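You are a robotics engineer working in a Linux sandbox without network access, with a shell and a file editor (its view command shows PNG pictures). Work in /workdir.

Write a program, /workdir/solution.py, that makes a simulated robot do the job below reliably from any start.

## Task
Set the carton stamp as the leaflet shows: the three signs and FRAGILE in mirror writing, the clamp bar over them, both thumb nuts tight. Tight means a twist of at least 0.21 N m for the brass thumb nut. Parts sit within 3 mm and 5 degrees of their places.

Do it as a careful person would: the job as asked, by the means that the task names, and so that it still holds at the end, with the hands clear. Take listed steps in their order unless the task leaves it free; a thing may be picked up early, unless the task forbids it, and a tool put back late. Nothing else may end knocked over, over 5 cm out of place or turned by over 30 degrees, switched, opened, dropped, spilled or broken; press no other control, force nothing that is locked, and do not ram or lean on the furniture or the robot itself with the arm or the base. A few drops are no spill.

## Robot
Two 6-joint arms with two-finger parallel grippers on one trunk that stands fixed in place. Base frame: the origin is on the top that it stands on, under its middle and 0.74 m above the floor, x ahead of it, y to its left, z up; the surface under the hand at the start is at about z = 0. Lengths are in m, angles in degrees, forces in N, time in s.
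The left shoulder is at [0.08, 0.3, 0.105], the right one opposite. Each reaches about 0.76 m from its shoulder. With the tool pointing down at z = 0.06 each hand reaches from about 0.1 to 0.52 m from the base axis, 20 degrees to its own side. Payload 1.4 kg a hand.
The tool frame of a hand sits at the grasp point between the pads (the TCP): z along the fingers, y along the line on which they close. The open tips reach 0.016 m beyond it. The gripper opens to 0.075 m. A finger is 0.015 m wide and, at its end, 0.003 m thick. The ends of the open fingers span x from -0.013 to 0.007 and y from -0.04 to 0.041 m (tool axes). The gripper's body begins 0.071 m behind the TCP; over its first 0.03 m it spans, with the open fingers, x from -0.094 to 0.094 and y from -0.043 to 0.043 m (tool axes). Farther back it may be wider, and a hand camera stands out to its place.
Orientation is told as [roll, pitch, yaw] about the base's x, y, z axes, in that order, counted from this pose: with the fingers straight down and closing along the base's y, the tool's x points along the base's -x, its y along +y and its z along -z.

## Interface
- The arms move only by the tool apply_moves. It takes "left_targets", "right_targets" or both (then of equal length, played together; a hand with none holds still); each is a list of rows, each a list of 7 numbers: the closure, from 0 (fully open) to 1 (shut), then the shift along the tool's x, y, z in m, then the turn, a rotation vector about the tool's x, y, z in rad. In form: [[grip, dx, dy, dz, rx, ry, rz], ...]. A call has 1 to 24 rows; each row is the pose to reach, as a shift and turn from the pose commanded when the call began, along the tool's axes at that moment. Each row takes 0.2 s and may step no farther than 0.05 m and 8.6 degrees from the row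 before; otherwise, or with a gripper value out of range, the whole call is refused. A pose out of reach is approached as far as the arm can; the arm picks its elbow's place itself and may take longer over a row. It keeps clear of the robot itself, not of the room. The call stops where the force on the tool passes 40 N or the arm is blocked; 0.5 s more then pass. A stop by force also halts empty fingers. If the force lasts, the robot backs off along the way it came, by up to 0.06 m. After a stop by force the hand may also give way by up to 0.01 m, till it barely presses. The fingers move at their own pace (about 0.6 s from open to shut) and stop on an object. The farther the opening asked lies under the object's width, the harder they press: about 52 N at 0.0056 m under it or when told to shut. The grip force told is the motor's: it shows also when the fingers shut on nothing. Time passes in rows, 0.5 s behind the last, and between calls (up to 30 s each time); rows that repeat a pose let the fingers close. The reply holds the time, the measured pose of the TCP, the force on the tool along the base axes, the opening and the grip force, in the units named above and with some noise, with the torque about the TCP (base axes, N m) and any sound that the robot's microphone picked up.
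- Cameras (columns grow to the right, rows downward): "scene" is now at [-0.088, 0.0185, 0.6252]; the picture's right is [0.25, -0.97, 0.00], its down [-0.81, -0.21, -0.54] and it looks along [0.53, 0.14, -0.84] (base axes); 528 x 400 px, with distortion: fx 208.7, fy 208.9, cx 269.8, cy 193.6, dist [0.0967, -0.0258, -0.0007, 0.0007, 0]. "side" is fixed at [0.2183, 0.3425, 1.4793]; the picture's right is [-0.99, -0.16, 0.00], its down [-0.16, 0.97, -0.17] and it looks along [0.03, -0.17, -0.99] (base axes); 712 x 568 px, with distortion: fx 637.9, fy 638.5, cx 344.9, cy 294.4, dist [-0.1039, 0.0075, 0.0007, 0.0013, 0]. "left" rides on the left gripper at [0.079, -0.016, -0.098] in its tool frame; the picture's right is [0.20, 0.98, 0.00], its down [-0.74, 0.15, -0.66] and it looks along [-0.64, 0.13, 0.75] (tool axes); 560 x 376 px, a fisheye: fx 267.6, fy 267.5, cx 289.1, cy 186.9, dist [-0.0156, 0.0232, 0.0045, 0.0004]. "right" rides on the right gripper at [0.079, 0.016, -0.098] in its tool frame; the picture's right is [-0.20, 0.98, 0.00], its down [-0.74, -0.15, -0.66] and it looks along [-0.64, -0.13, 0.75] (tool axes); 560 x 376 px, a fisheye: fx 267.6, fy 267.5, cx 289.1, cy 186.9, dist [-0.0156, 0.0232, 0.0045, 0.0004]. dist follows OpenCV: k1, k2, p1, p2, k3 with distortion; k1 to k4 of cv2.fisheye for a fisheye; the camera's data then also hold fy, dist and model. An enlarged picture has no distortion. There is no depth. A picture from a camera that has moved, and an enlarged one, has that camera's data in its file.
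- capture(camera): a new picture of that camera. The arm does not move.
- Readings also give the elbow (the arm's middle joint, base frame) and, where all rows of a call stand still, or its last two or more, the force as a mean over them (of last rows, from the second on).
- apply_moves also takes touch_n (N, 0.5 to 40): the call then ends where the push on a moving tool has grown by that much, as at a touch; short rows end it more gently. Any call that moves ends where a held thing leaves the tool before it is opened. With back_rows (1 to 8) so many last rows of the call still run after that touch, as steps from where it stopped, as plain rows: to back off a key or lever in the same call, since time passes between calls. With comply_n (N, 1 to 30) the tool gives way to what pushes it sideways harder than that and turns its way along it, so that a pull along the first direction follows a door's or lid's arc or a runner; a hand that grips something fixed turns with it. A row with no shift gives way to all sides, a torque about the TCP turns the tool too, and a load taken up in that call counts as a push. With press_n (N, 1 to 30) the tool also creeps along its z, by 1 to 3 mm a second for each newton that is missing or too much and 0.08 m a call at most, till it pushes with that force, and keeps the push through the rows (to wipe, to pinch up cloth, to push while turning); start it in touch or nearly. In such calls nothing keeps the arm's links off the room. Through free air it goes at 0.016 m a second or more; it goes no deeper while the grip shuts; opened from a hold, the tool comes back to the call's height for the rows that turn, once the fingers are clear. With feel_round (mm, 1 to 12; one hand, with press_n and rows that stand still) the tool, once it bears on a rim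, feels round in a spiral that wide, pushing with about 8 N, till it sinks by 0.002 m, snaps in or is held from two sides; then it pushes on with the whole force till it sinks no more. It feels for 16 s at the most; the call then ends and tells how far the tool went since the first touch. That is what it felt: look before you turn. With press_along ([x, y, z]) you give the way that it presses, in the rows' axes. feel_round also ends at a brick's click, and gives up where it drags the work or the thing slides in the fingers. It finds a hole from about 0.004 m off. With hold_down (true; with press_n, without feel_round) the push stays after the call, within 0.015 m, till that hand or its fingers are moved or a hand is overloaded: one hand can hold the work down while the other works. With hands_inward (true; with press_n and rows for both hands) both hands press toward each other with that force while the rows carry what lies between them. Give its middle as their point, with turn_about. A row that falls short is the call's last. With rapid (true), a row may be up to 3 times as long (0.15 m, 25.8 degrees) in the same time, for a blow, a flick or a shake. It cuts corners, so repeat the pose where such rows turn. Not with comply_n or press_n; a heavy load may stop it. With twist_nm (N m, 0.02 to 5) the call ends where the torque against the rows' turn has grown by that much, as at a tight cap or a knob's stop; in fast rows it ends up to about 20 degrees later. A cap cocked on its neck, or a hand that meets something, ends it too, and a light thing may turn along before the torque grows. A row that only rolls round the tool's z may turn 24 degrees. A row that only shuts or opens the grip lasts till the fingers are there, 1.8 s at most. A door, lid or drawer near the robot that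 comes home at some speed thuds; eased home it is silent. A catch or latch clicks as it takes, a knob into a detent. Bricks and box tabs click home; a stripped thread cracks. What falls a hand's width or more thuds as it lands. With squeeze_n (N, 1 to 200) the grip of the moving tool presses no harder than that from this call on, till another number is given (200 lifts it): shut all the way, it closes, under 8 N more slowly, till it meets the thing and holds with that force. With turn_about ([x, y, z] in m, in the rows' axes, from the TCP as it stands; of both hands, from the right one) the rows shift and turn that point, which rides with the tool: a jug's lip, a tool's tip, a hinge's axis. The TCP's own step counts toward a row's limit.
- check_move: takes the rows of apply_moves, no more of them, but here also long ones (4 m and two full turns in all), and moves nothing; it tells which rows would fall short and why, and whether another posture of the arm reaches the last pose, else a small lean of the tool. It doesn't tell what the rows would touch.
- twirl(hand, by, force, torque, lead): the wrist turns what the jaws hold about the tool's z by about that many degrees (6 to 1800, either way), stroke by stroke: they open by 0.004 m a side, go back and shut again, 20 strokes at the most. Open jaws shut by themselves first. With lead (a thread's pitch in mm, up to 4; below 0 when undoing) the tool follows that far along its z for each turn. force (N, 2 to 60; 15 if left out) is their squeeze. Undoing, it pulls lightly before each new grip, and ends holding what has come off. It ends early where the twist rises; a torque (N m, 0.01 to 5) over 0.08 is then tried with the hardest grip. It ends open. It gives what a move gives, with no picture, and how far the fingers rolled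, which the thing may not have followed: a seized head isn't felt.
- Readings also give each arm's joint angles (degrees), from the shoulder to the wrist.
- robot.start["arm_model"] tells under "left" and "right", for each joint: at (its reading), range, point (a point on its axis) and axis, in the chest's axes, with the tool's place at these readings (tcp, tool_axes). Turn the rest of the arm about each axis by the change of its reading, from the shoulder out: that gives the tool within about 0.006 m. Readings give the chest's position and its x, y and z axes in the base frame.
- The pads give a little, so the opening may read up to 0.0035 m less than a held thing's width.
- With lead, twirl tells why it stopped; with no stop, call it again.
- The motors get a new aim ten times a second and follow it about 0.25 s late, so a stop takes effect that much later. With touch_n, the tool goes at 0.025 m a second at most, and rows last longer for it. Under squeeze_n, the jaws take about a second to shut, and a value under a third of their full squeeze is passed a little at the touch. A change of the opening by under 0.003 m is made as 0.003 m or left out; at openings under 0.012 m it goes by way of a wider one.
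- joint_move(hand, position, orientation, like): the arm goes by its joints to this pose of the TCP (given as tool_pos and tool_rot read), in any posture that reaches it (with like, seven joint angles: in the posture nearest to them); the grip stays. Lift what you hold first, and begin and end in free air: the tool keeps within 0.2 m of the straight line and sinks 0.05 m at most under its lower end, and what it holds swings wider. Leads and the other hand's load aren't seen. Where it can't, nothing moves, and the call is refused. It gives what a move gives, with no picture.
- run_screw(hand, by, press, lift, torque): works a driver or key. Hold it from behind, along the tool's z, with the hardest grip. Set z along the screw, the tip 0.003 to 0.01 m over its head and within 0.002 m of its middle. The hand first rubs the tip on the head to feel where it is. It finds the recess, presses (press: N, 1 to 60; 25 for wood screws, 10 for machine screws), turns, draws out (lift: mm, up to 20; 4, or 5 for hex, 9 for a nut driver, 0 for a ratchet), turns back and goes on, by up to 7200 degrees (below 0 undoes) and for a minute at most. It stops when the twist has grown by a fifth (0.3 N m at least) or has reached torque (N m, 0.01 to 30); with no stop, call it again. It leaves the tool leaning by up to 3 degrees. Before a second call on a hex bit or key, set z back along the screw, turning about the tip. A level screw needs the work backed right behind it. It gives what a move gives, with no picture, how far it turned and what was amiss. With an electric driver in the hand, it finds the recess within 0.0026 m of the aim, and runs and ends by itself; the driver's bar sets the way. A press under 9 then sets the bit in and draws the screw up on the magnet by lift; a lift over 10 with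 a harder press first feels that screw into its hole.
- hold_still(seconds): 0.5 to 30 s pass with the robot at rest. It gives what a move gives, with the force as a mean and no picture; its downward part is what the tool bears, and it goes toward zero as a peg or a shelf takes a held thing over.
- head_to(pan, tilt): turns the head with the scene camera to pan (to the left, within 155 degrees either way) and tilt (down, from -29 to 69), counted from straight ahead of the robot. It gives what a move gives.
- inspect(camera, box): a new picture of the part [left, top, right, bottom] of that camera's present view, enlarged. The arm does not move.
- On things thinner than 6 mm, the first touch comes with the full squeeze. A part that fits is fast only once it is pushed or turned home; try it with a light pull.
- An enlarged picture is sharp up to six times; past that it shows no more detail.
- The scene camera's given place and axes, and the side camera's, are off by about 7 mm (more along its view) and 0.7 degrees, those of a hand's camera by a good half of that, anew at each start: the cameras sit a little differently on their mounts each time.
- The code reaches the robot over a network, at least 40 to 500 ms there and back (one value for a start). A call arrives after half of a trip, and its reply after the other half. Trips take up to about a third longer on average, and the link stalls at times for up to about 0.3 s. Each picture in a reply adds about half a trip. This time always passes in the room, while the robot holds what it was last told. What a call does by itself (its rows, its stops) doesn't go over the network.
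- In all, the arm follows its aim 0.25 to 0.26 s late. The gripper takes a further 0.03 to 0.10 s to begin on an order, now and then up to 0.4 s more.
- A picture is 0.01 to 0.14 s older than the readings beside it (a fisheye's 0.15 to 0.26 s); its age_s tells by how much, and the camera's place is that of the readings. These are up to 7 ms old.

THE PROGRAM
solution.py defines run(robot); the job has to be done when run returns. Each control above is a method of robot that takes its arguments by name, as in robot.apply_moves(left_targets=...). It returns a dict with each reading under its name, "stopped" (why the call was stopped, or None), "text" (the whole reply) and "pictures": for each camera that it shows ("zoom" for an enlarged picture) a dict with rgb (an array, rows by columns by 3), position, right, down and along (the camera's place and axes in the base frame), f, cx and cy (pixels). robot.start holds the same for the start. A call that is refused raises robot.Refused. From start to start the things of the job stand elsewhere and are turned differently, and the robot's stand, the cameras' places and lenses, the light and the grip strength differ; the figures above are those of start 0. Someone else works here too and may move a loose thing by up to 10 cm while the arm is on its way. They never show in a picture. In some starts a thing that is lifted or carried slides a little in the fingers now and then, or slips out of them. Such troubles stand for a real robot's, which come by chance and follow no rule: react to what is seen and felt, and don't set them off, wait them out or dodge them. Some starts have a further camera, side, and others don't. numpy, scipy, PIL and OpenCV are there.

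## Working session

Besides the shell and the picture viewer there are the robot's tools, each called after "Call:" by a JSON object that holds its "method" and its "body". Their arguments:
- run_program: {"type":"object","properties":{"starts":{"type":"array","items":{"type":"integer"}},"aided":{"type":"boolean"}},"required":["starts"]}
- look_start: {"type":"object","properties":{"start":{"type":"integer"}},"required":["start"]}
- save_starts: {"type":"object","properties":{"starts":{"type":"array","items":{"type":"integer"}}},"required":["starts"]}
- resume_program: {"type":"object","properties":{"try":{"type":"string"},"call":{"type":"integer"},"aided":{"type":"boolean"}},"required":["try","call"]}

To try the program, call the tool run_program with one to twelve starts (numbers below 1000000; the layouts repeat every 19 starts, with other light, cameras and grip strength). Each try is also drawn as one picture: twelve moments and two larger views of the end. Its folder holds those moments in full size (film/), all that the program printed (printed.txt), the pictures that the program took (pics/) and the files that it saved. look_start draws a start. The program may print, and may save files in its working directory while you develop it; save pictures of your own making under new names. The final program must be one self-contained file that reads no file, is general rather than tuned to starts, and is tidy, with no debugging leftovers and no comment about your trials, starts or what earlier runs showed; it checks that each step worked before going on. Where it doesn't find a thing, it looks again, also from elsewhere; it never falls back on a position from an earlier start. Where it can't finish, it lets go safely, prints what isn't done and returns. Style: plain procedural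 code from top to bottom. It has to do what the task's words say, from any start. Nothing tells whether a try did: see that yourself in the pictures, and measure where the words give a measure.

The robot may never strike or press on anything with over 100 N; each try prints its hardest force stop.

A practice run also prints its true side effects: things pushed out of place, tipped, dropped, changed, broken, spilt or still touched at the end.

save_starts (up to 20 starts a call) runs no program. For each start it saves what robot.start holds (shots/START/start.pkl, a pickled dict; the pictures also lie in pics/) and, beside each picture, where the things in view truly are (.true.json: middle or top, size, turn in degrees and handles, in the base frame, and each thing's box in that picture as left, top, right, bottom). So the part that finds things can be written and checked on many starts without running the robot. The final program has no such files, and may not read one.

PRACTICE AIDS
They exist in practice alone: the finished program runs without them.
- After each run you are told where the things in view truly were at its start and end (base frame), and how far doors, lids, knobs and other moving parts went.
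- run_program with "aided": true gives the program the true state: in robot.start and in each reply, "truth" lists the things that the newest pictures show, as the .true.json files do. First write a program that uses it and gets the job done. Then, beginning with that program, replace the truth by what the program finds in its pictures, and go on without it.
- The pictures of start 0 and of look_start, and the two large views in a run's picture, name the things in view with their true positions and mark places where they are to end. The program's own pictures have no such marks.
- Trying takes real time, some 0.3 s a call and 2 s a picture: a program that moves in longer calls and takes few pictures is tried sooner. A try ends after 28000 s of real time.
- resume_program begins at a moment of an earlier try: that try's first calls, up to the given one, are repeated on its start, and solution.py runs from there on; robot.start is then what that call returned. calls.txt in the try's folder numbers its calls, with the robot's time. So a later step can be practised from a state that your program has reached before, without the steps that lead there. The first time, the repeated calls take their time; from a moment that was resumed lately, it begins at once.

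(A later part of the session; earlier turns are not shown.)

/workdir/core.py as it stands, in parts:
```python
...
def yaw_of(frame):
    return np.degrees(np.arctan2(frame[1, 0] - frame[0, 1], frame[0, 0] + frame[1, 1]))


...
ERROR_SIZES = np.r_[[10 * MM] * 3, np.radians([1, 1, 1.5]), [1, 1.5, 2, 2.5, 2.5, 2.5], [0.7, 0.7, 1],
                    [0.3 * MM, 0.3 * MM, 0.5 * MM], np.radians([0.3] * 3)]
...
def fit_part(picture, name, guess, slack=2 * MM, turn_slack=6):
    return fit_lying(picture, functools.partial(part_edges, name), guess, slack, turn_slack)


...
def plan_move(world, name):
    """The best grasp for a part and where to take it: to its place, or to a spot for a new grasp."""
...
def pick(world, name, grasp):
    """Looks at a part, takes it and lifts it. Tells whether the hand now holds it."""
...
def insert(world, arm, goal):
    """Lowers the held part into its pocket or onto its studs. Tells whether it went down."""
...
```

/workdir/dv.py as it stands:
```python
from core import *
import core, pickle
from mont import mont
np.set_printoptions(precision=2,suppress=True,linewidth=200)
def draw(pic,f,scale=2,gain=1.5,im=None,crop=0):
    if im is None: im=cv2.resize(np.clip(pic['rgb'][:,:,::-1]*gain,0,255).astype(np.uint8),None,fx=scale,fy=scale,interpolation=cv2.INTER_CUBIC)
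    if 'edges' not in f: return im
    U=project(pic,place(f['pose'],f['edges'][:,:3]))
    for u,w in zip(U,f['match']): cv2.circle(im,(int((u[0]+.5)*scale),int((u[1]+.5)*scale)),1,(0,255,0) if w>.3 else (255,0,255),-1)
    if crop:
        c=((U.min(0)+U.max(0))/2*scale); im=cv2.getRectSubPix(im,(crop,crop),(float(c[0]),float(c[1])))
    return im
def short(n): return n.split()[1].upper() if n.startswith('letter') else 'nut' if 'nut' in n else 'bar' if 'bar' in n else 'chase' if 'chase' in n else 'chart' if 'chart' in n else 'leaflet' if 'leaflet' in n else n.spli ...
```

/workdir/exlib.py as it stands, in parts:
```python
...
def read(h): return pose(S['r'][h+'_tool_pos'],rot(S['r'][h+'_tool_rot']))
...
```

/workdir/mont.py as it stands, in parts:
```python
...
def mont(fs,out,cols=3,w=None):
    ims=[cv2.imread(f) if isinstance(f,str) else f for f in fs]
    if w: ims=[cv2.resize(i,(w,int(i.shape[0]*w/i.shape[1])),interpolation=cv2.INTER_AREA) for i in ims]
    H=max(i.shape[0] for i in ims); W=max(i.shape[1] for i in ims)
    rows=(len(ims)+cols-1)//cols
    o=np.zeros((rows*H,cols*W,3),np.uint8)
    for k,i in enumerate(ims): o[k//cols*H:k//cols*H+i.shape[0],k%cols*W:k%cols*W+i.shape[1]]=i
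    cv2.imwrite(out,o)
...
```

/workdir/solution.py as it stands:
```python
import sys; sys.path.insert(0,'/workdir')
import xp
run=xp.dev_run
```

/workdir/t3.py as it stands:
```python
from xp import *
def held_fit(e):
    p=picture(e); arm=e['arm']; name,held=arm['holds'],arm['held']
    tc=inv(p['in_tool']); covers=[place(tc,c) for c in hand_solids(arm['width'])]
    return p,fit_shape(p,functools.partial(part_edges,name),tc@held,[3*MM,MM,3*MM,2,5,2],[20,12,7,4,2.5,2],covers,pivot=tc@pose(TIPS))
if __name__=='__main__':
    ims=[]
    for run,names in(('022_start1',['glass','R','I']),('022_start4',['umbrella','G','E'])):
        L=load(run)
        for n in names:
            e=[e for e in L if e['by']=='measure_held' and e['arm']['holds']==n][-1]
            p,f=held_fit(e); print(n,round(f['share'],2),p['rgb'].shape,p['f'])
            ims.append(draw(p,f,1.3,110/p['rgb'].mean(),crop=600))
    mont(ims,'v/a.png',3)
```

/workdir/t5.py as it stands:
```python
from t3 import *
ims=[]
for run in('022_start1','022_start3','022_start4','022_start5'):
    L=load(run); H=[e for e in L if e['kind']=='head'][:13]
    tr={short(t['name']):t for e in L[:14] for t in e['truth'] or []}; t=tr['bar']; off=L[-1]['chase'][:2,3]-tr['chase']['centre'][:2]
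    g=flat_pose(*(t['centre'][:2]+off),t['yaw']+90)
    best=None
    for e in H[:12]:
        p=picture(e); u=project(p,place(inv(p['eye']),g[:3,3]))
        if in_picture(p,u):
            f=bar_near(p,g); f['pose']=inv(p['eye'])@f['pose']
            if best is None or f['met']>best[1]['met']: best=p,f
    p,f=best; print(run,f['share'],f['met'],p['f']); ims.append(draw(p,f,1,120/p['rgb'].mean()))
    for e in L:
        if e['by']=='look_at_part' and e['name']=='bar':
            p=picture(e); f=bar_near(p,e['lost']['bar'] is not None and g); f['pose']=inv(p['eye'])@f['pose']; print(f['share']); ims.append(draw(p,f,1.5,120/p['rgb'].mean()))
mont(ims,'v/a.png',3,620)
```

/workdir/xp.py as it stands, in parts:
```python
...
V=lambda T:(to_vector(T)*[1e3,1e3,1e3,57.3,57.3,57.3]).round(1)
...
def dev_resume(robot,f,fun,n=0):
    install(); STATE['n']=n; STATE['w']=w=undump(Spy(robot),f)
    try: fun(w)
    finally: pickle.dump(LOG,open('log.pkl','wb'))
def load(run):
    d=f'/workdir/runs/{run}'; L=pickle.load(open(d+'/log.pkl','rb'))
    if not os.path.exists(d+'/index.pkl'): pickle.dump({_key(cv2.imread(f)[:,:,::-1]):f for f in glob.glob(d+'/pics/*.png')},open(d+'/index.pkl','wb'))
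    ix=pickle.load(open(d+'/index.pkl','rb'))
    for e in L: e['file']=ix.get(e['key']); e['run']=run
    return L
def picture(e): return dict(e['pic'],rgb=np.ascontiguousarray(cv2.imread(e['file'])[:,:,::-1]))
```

View /workdir/v/a.png

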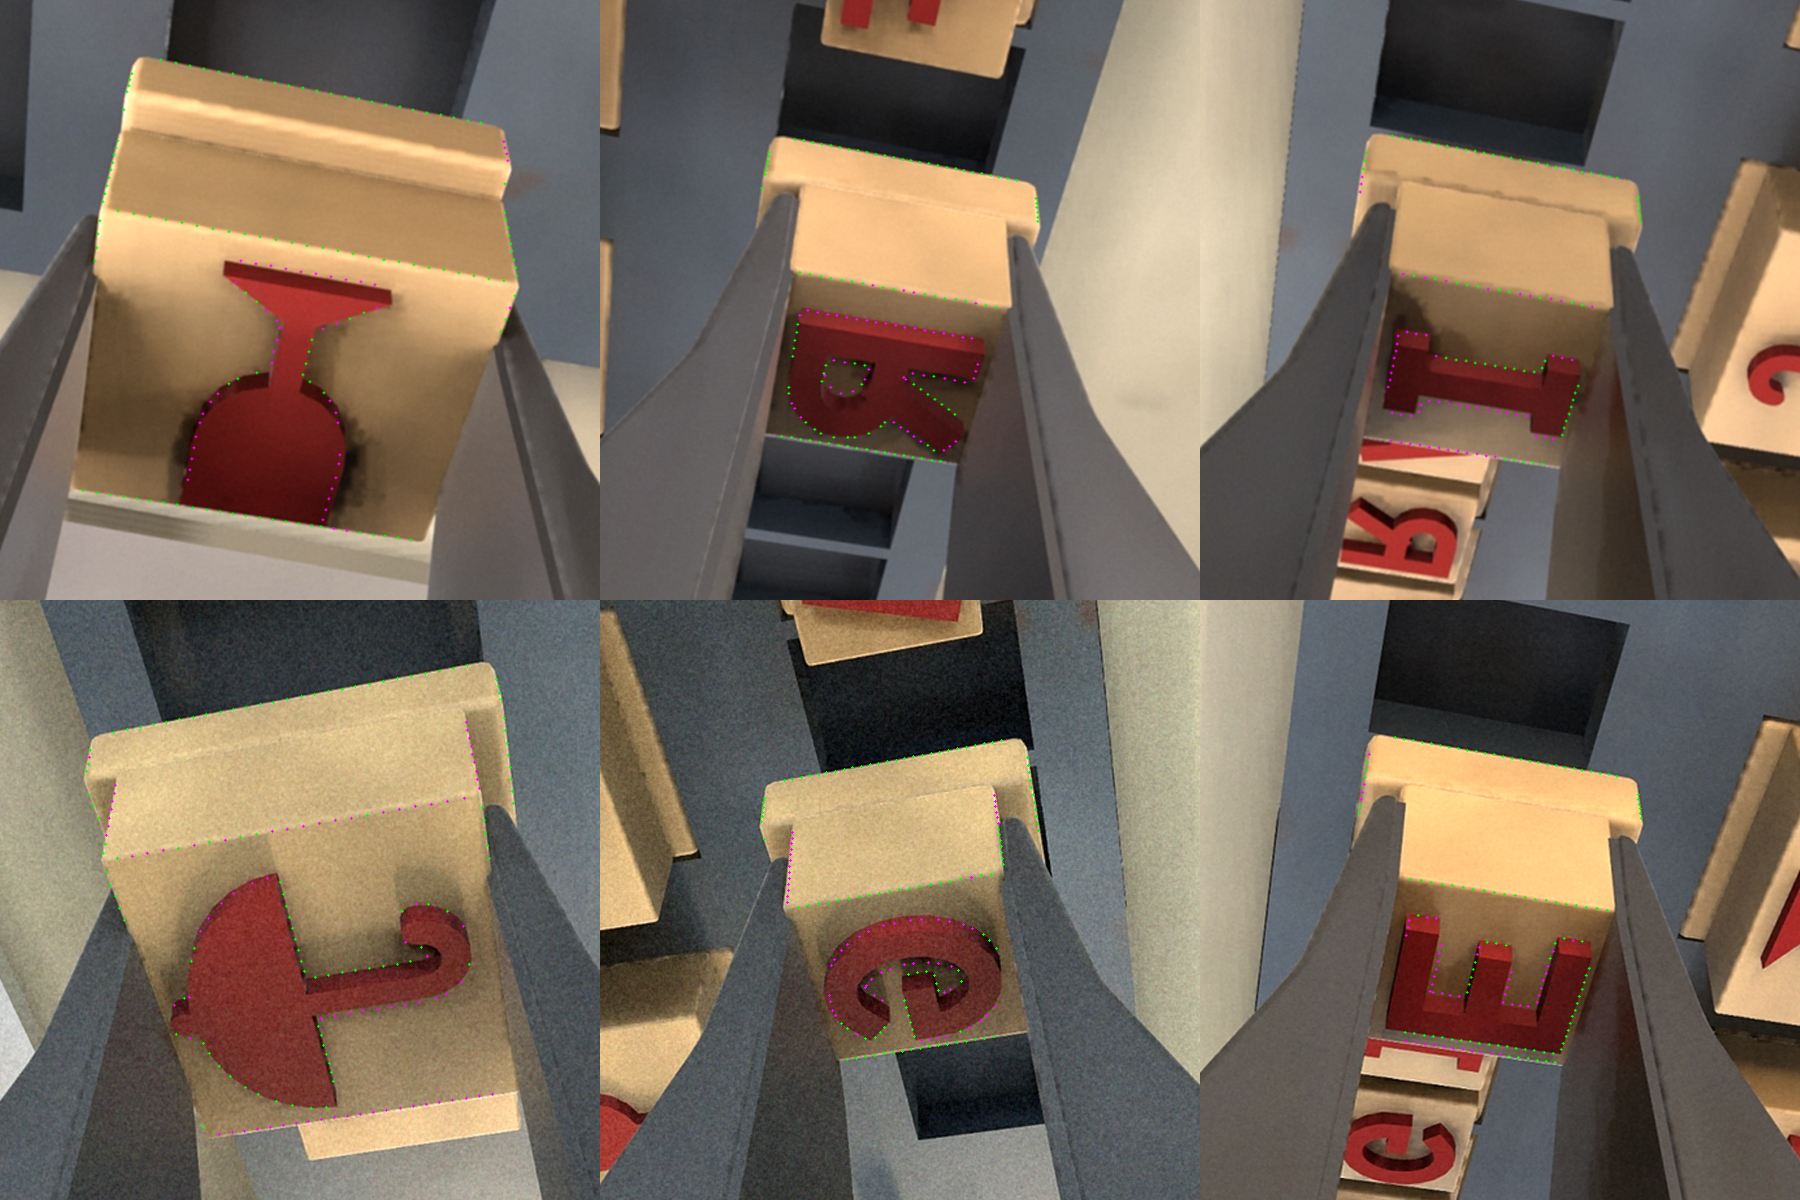

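```bash
cd /workdir && sed -i 's/for e in L\[:14\] for t/for e in L[::-1] for t/' t5.py && python3 t5.py
```

```text
022_start1 0.48249670972000325 171.28633195060115 1078.5
0.6016334947643405
022_start3 0.22608361560016277 94.50295132086804 1074.6
022_start4 0.5314531579279913 198.76348106506873 1066.6
0.6687910263157972
022_start5 0.47500430070718525 167.2015138489292 1074.6
```

View /workdir/v/a.png

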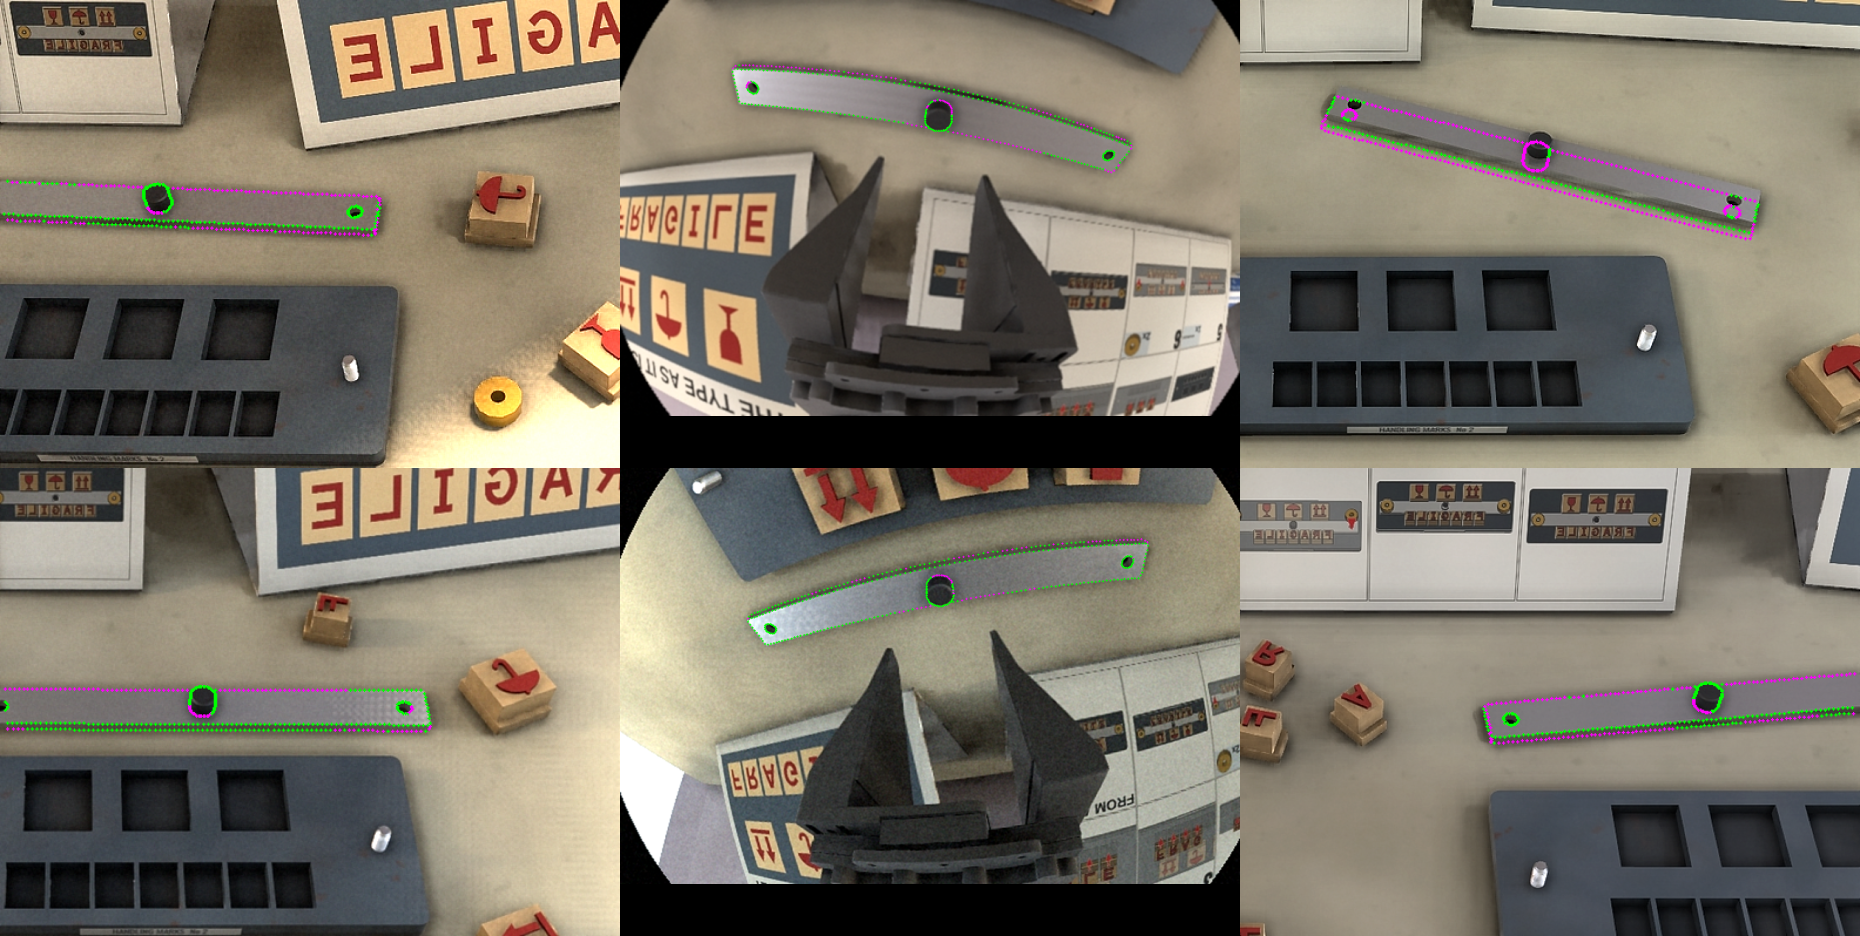

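```bash
cd /workdir && cat > t6.py <<'E'
from t3 import *
for run in sys.argv[1:]:
    L=load(run); prev=None; out=[]
    for e in L:
        if e['by']=='measure_held':
            n=e['arm']['holds']
            if e['up']!='pick': e['arm']['held']=prev
            p,f=held_fit(e); h=p['in_tool']@f['pose']; d=V(h@inv(e['arm']['held'])); prev=h
            dd=(h[:3,3]-e['arm']['held'][:3,3])*1e3
            out.append(f"{n[:3]}{'P' if e['up']=='pick' else ''} {f['share']:.2f} {dd[0]:.1f},{dd[1]:.1f},{dd[2]:.1f}/{d[4]:.1f}")
        if e['by']=='look_at_part' and 'zoom' in e['file']:
            n=e['name']; p=picture(e); f=fit_part(p,n,e['parts'][n],3*MM,4); out.append(f"\nlook {n[:3]} {f['share']:.2f} z{f['pose'][2,3]*1e3:.1f}")
    print(run,' | '.join(out))
E
python3 t6.py 022_start1 022_start4
```

```text
022_start1 
look gla 0.59 z0.8 | glaP 0.54 -1.2,0.3,-0.6/-0.4 | 
look gla 0.60 z0.5 | glaP 0.54 -1.2,0.2,-0.2/-0.3 | gla 0.79 0.2,-0.0,0.1/0.0 | 
look umb 0.59 z0.4 | umbP 0.65 0.4,0.5,-0.5/-0.1 | umb 0.73 -0.3,-0.2,-0.1/0.2 | 
look arr 0.74 z0.8 | arrP 0.76 1.2,0.2,-1.1/-0.1 | arr 0.64 0.3,-0.2,0.0/0.0 | 
look arr 0.79 z0.7 | arrP 0.72 0.1,0.4,-1.0/-0.0 | arr 0.76 0.1,-0.2,-0.1/0.2 | 
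look F 0.56 z-0.0 | FP 0.64 -0.5,0.8,-2.2/0.3 | F 0.65 -0.5,-0.4,0.4/-1.3 | 
look R 0.56 z0.4 | RP 0.61 -0.3,0.5,0.4/0.9 | R 0.74 0.7,0.1,-0.3/0.2 | 
look A 0.54 z0.4 | AP 0.53 -0.3,0.8,2.2/2.1 | A 0.73 1.1,-0.1,-2.4/-1.7 | 
look G 0.53 z0.1 | GP 0.61 -0.1,0.6,-0.8/0.5 | G 0.73 -0.1,0.1,0.4/0.6 | 
look I 0.58 z0.5 | IP 0.52 -1.1,0.6,1.9/1.7 | I 0.67 0.6,-0.4,-2.0/-1.7 | 
look L 0.55 z0.4 | LP 0.52 -1.1,0.5,0.4/1.3 | L 0.67 0.0,-0.3,-0.4/-0.1 | 
look E 0.61 z0.1 | EP 0.63 -0.2,0.6,-1.2/0.8 | E 0.72 0.0,0.1,-0.1/-0.1 | barP 0.41 -0.3,0.5,-1.0/-0.2 | bar 0.72 0.2,0.2,-0.3/-0.3 | 
look fir 0.71 z1.0 | firP 0.85 -0.1,0.3,-0.2/0.0 | fir 0.85 0.1,0.2,-0.2/-0.3 | fir 0.85 0.1,0.1,3.7/-0.1 | 
look sec 0.75 z0.6 | secP 0.91 0.0,0.3,-0.4/-0.1 | sec 0.90 -0.0,-0.1,-0.1/-0.0 | sec 0.92 -0.1,-0.0,3.2/-0.1
022_start4 
look gla 0.64 z2.7 | 
look gla 0.60 z2.3 | glaP 0.47 -0.4,0.4,-0.3/-0.7 | gla 0.53 0.8,-0.5,-0.2/1.4 | 
look gla 0.77 z-0.2 | glaP 0.69 0.1,-0.2,-1.0/-0.1 | gla 0.79 0.0,0.1,-0.1/0.0 | 
look umb 0.61 z1.7 | umbP 0.63 0.1,0.2,-0.3/1.0 | umb 0.59 -0.1,-0.1,-0.5/-0.9 | 
look arr 0.73 z1.2 | arrP 0.72 0.4,0.3,-0.3/0.2 | arr 0.81 0.0,-0.0,-0.3/-0.1 | 
look F 0.63 z0.9 | FP 0.70 0.6,0.4,-0.6/1.7 | F 0.75 0.1,-0.1,0.0/-0.1 | 
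look F 0.61 z1.4 | FP 0.67 -0.4,0.2,-1.2/-0.1 | F 0.74 0.0,0.2,-0.0/0.0 | 
look R 0.63 z0.2 | RP 0.63 -0.4,-0.0,-0.6/1.5 | R 0.73 -0.2,0.1,-0.1/-0.5 | 
look A 0.62 z0.6 | AP 0.59 -0.1,-0.0,-1.1/0.8 | A 0.58 0.1,0.2,-0.0/-0.6 | 
look A 0.54 z-0.3 | AP 0.59 0.6,0.4,-1.2/-0.7 | A 0.70 0.1,-0.0,0.1/0.2 | 
look G 0.59 z2.0 | GP 0.59 -0.1,-0.1,-1.0/0.0 | G 0.76 -0.2,0.1,0.4/0.2 | 
look G 0.61 z-0.9 | GP 0.44 -0.5,0.3,-0.6/-0.1 | G 0.70 -0.2,-0.2,0.3/0.8 | 
look I 0.65 z-0.7 | IP 0.72 0.9,0.4,-1.0/1.2 | I 0.76 0.1,-0.3,-0.3/-0.2 | 
look L 0.51 z0.9 | LP 0.58 0.0,0.1,-0.8/-0.3 | L 0.81 0.0,-0.2,0.5/0.5 | 
look E 0.53 z-0.5 | EP 0.61 -0.5,-0.1,0.0/1.1 | E 0.83 0.3,0.1,0.1/0.0 | barP 0.57 -0.0,0.8,-0.8/-0.5 | bar 0.78 0.2,-0.2,-0.2/-0.1 | 
look fir 0.72 z1.3 | firP 0.90 0.2,0.4,0.1/-0.4 | fir 0.91 0.1,-0.2,0.0/0.1 | 
look sec 0.75 z3.3 | secP 0.88 0.6,0.3,-0.7/-0.2 | sec 0.91 0.0,0.0,0.1/-0.1 | 
look sec 0.79 z0.5 | secP 0.92 0.1,-0.2,-0.3/-0.1 | sec 0.91 0.1,0.1,-0.3/0.1
```

```bash
cd /workdir && sed -n '/MARK bar/,/MARK first/p' runs/022_start1/trace.txt | cut -c1-110 | head -26; sed -n '/MARK first/,$p' runs/022_start1/trace.txt | cut -c1-110 | head -18;  grep -A3 -B3 wrench runs/022_start4/trace.txt| cut -c1-110; python3 - <<'E'
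from xp import *
L=load('022_start1')
for e in L:
    if 545<e['clock']<600: print(round(e['clock']),e['by'],[(t['centre'],t['tilt']) for t in e['truth'] if 'nut' in t['name']])
E
```

```text
[288 541] MARK bar 288
[288 541] PLAN first nut 541.3 left 0 0.0 [0.33 0.36 0.02]
[291 545] look first nut 0.66 [-4.9 -2.1  9.1] 0.2
[293 550] grasp [-2.1 -0.  -1.4] 0.0261
[295 551] held first nut 0.79 [-0.1  0.3 -0.2 -0.1  0.   0.1]
[297 556] held first nut 0.83 [ 0.2  0.2 -0.2 -0.1 -0.3  0.2]
[298 556] chase 0.62 53 [-0.61 -0.52 -0.06  0.02  0.02 -0.06]
[299 560]   line [[-1.2, -0.7, -1.4]]
[301 565]   line [[-0.5, 0.2, -2.9]]
[302 566]   sunk [[-0.5, 0.3, 3.7]] [1.6, 2.7, 8.9] None
[305 571] held first nut 0.82 [ 0.2  0.1  3.7 -0.  -0.1 -0.1]
[306 571] chase 0.63 55 [-0.54 -0.42  0.18 -0.    0.02 -0.08]
[307 574]   line [[0.0, -0.1, -1.3]]
[308 576]   sunk [[-0.9, -0.0, 0.1]] [-0.5, 0.7, 5.9] None
[314 593]   nut 0.77 [326.1 366.1  27.9] 0.2
[321 609]   nut 0.75 [326.2 365.7  27.4] 0.2
[328 624]   nut 0.76 [326.2 365.6  26.8] 0.2
[335 640]   nut 0.73 [326.1 365.7  26.3] 0.2
[342 656]   nut 0.74 [325.9 365.6  25.8] 0.2
[349 671]   nut 0.76 [326.  366.   24.6] 0.2
[356 687]   nut 0.76 [325.9 365.8  24.2] 0.3
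[363 702]   nut 0.76 [325.9 366.   23.6] 0.3
[370 718]   nut 0.75 [325.8 365.8  22.8] 0.4
[377 733]   nut 0.72 [326.  366.1  22.3] 0.3
[384 749]   nut 0.65 [326.  365.8  21.7] 0.3
[391 768]   nut 0.68 [325.4 365.6  21. ] 0.3
[405 785] MARK first nut 405
[405 785] PLAN second nut 785.1 left 0 0.0 [0.32 0.11 0.02]
[409 791] look second nut 0.71 [-5.1 -0.5  6.2] 0.2
[411 796] grasp [-1.9 -0.9 -1.7] 0.0261
[413 797] held second nut 0.87 [ 0.   0.5 -0.4  0.4 -0.1  0.3]
[415 801] held second nut 0.86 [-0.  -0.1 -0.1 -0.1 -0.  -0. ]
[416 801] chase 0.56 53 [-0.84 -0.86 -0.03 -0.01  0.06 -0.02]
[417 805]   line [[-0.8, -0.1, -1.7]]
[419 810]   line [[0.3, 1.1, 0.7]]
[421 815]   line [[0.2, -0.9, 0.2]]
[423 819]   line [[-0.4, -0.6, -0.6]]
[424 821]   sunk [[-0.5, 0.7, 3.1]] [0.9, 2.1, 8.1] None
[427 825] held second nut 0.88 [-0.1  0.   3.2  0.2 -0.1  0. ]
[428 825] chase 0.56 54 [-0.89 -0.94 -0.07 -0.01  0.06 -0.05]
[429 829]   line [[-1.0, -0.3, -2.0]]
[431 834]   line [[-1.0, -0.4, -1.0]]
[433 839]   line [[0.3, 0.8, 0.2]]
[434 840]   sunk [[-0.4, 0.8, 0.4]] [-1.0, 1.5, 4.9] None
[469 893]   nut 0.7 [ 314.6 -174.6   22.7] 0.2
[476 909]   nut 0.65 [ 314.4 -174.6   22. ] 0.1
[483 924]   nut 0.62 [ 314.7 -174.7   21.2] 0.1
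[497 943]   wrench 18.5 0.44
[500 945]   nut 0.65 [ 314.1 -176.    21.3] 0.1
[501 947] MARK first nut 501
[501 947] PLAN second nut 946.8 right 0 0.0 [ 0.19 -0.08  0.  ]
--
[602 1172]   nut 0.73 [314.5  85.   22.4] 0.5
[609 1188]   nut 0.67 [314.4  85.2  22.3] 0.4
[616 1204]   nut 0.67 [314.5  85.1  21.5] 0.4
[624 1215]   wrench 9.5 0.51
[627 1217]   nut 0.68 [313.6  84.3  20.9] 0.4
[628 1219] MARK second nut 628
[630 1224] The stamp is set.
551 measure_held [([0.309, 0.037, 0.006], 0), ([0.189, 0.122, 0.05], 1)]
556 measure_held [([0.309, 0.037, 0.006], 0), ([0.32, 0.379, 0.053], 0)]
556 look_at_chase [([0.309, 0.037, 0.006], 0), ([0.32, 0.379, 0.053], 0)]
571 measure_held [([0.309, 0.037, 0.006], 0), ([0.32, 0.378, 0.049], 0)]
571 look_at_chase [([0.309, 0.037, 0.006], 0), ([0.32, 0.378, 0.049], 0)]
593 look_at_nut [([0.309, 0.037, 0.006], 0), ([0.32, 0.378, 0.032], 0)]
```

```bash
cd /workdir && ls runs/022_start3/film; python3 - <<'E'
from xp import *
L=load('022_start3')
s=[e for e in L if e['by']=='look_at_part' and e['name']=='arrows']
print(L[-1]['chase'][:2,3], (s[0]['arm']['errors']/ERROR_SIZES).round(1))
for e in s[1::2]: print(round(e['clock']),e['pic']['joints'].round(0),V(e['parts']['arrows'])[:2],round(yaw_of(e['parts']['arrows'])))
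fs=sorted(glob.glob('runs/022_start3/film/*'))[-4:-1]
mont([np.clip(cv2.imread(f)*1.4,0,255).astype(np.uint8) for f in fs+[s[0]['file']]],'v/a.png',2,640)
E
```

```text
00_0s.png
01_18s.png
02_42s.png
03_55s.png
04_83s.png
05_109s.png
06_133s.png
07_159s.png
08_187s.png
09_210s.png
10_246s.png
11_280s.png
[ 0.34 -0.06] [ 1.4 -1.2 -0.1 -0.3 -1.1  0.3 -0.3  0.5  0.1 -0.4  0.   0.4  0.1  0.  -0.2 -0.9 -0.4  0.  -0.1 -2.2  0.3]
176 [ 61. -30. 136.  75.  89. -84.] [ 169.6 -211.6] 144
186 [ 49. -31. 135.  77.  79. -97.] [ 169.  -210.8] 144
197 [ 49. -31. 135.  77.  79. -96.] [ 168.3 -211.6] 144
206 [ 49. -31. 135.  78.  79. -96.] [ 166.5 -213.1] 144
216 [ 49. -32. 136.  78.  79. -96.] [ 165.6 -214.5] 144
226 [ 49. -32. 136.  78.  79. -95.] [ 165.5 -214.5] 144
236 [ 49. -32. 136.  78.  79. -95.] [ 165.5 -214.6] 144
245 [ 49. -32. 136.  78.  79. -95.] [ 165.7 -214.5] 144
256 [  36.  -29.  134.   82.   70. -109.] [ 164.1 -215.6] 144
265 [  36.  -29.  135.   82.   70. -109.] [ 164.1 -215.4] 144
```

View /workdir/v/a.png

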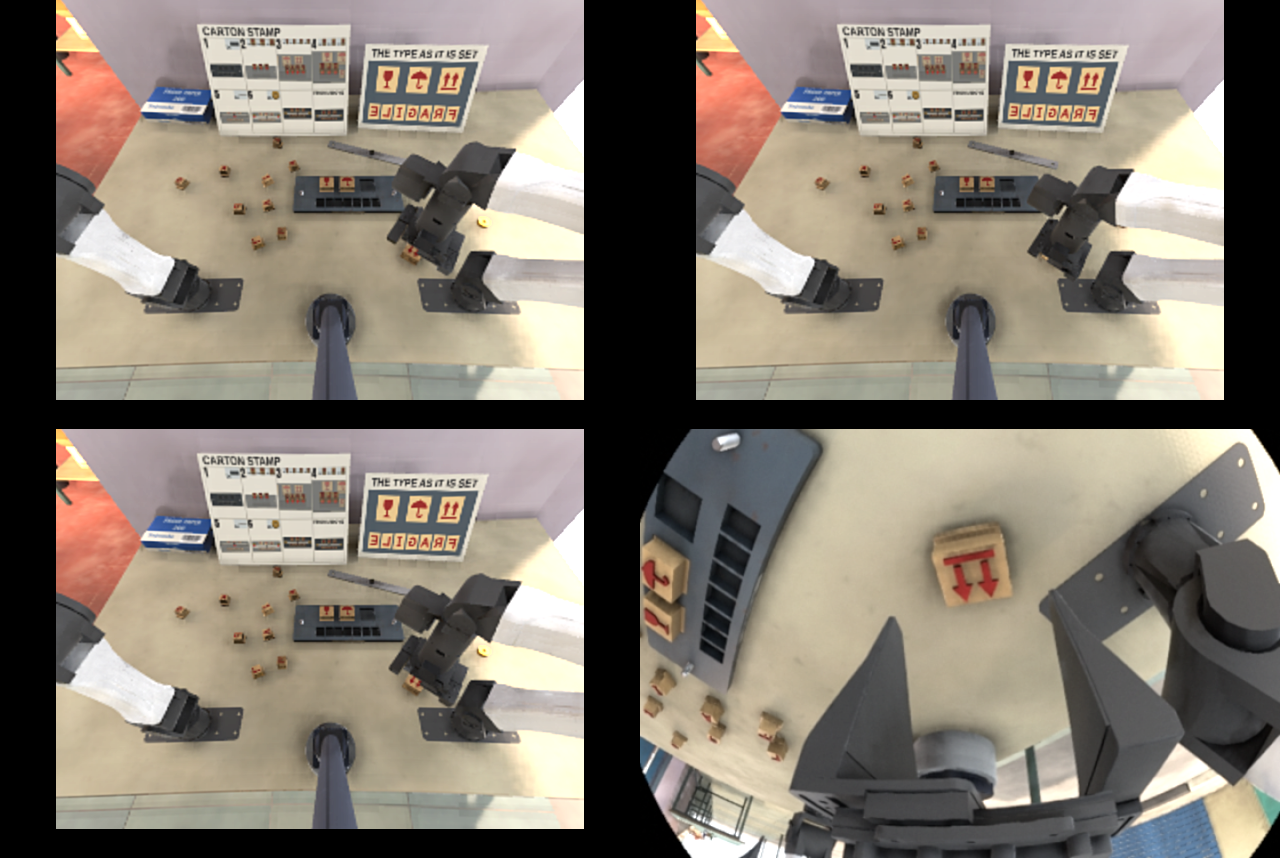

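```bash
cd /workdir && sed -n '94,136p;163,175p' runs/022_start3/calls.txt | awk '{printf "%s:%s ", $1,$4}'; echo; ls runs/01[234]*/solution.py; head -c 1500 runs/013_start2/printed.txt
```

```text
94:apply_moves 95:check_move 96:apply_moves 97:apply_moves 98:capture 99:inspect 100:apply_moves 101:apply_moves 102:apply_moves 103:check_move 104:check_move 105:joint_move 106:apply_moves 107:capture 108:inspect 109:apply_moves 110:apply_moves 111:apply_moves 112:check_move 113:check_move 114:joint_move 115:apply_moves 116:capture 117:inspect 118:apply_moves 119:apply_moves 120:apply_moves 121:check_move 122:check_move 123:joint_move 124:apply_moves 125:capture 126:inspect 127:apply_moves 128:apply_moves 129:apply_moves 130:check_move 131:check_move 132:joint_move 133:apply_moves 134:capture 135:inspect 136:apply_moves 163:apply_moves 164:apply_moves 165:apply_moves 166:check_move 167:check_move 168:check_move 169:joint_move 170:apply_moves 171:capture 172:inspect 173:apply_moves 174:apply_moves 175:apply_moves 
runs/012_start1/solution.py
runs/013_start2/solution.py
runs/014_start2/solution.py
jgo err [ 0.6  2.4 -2.4]
```

```bash
cd /workdir && python3 - <<'E'
s=open('xp.py').read()
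s=s.replace("""            snd=[""","""            if n=='apply_moves' and 'short' in r['text']: core.print('SHORT',[l for l in r['text'].split('\\n') if 'short' in l],[r[a+'_force'] for a in('left','right') if a+'_targets' in k])
            if n=='check_move' and 'every row is in reach' not in r['text']: core.print('check',r['text'][:200].replace('\\n',' '))
            snd=[""")
open('xp.py','w').write(s)
E
cat > solution.py <<'E'
import sys; sys.path.insert(0,'/workdir')
from xp import *
def job(w):
    for _ in range(2):
        g,to=plan_move(w,'arrows'); print(g['yaw'],g['lean']); print(pick(w,'arrows',g))
def run(robot): dev_resume(robot,'/workdir/runs/022_start3/state_umbrella.pkl',job,94)
E
```

```text
(no output)
```

Call:
{"method": "resume_program", "body": {"try": "022_start3", "call": 94, "aided": true}}

```text
start 3: the program ran to its end; ended at 193 s after 17 calls; force stops 0; side effects: none; picture: runs/023_start3/film.png
truly, at the start (base frame, m): letter f type block middle [0.204, 0.122, 0.014], turned 94.0 degrees; letter r type block middle [0.426, 0.108, 0.014], turned 26.0 degrees; letter a type block middle [0.286, 0.168, 0.014], turned 22.0 degrees; letter g type block middle [0.362, 0.42, 0.014], turned 70.0 degrees; letter i type block middle [0.372, 0.181, 0.014], turned -144.0 degrees; letter l type block middle [0.178, 0.18, 0.014], turned -155.0 degrees; letter e type block middle [0.521, 0.167, 0.014], turned -12.0 degrees; arrows type block middle [0.153, -0.199, 0.014], turned 55.0 degrees; umbrella type block middle [0.296, -0.289, 0.014], turned -64.0 degrees; glass type block middle [0.489, -0.387, 0.014], turned -20.0 degrees; clamp bar middle [0.48, -0.133, 0.009], turned 70.0 degrees; brass thumb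 nut middle [0.296, -0.354, 0.006], turned -82.0 degrees; brass thumb nut middle [0.238, -0.394, 0.006], turned 48.0 degrees; letter k type block middle [0.407, 0.31, 0.014], turned -90.0 degrees; letter p type block middle [0.275, 0.244, 0.014], turned 0.0 degrees; type setting chart middle [0.665, -0.273, 0.107], turned -95.0 degrees
truly, at the end (base frame, m): letter f type block middle [0.204, 0.122, 0.014], turned 94.0 degrees; letter r type block middle [0.426, 0.108, 0.014], turned 26.0 degrees; letter a type block middle [0.286, 0.168, 0.014], turned 22.0 degrees; letter g type block middle [0.362, 0.42, 0.014], turned 70.0 degrees; letter i type block middle [0.372, 0.181, 0.014], turned -144.0 degrees; letter l type block middle [0.178, 0.18, 0.014], turned -155.0 degrees; letter e type block middle [0.521, 0.167, 0.014], turned -12.0 degrees; arrows type block middle [0.152, -0.2, 0.014], turned 54.0 degrees; umbrella type block middle [0.353, -0.05, 0.019], turned -90.0 degrees; glass type block middle [0.353, 0.008, 0.019], turned -90.0 degrees; clamp bar middle [0.48, -0.133, 0.009], turned 70.0 degrees; brass thumb nut middle [0.296, -0.354, 0.006], turned -82.0 degrees; brass thumb nut middle [0.238, -0.394, 0.006], turned 48.0 degrees; iron type chase middle [0.327, -0.05, 0.015], turned -90.0 degrees; letter p type block middle [0.275, 0.244, 0.014], turned 0.0 degrees; letter k type block middle [0.407, 0.31, 0.014], turned -90.0 degrees
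0 0.0
[100] SHORT ["right hand out of reach, approached as far as the arm can: row 12 (row 12: the arm would meet the robot's body; short by 0.011 m and 0.0 degrees)"] [[0.9, -1.2, 1.9]]
False
0 10.0
[109] SHORT ["right hand out of reach, approached as far as the arm can: row 13 (row 13: the arm would meet the robot's body; short by 0.006 m and 0.0 degrees)"] [[0.7, -0.4, 1.3]]
False
```

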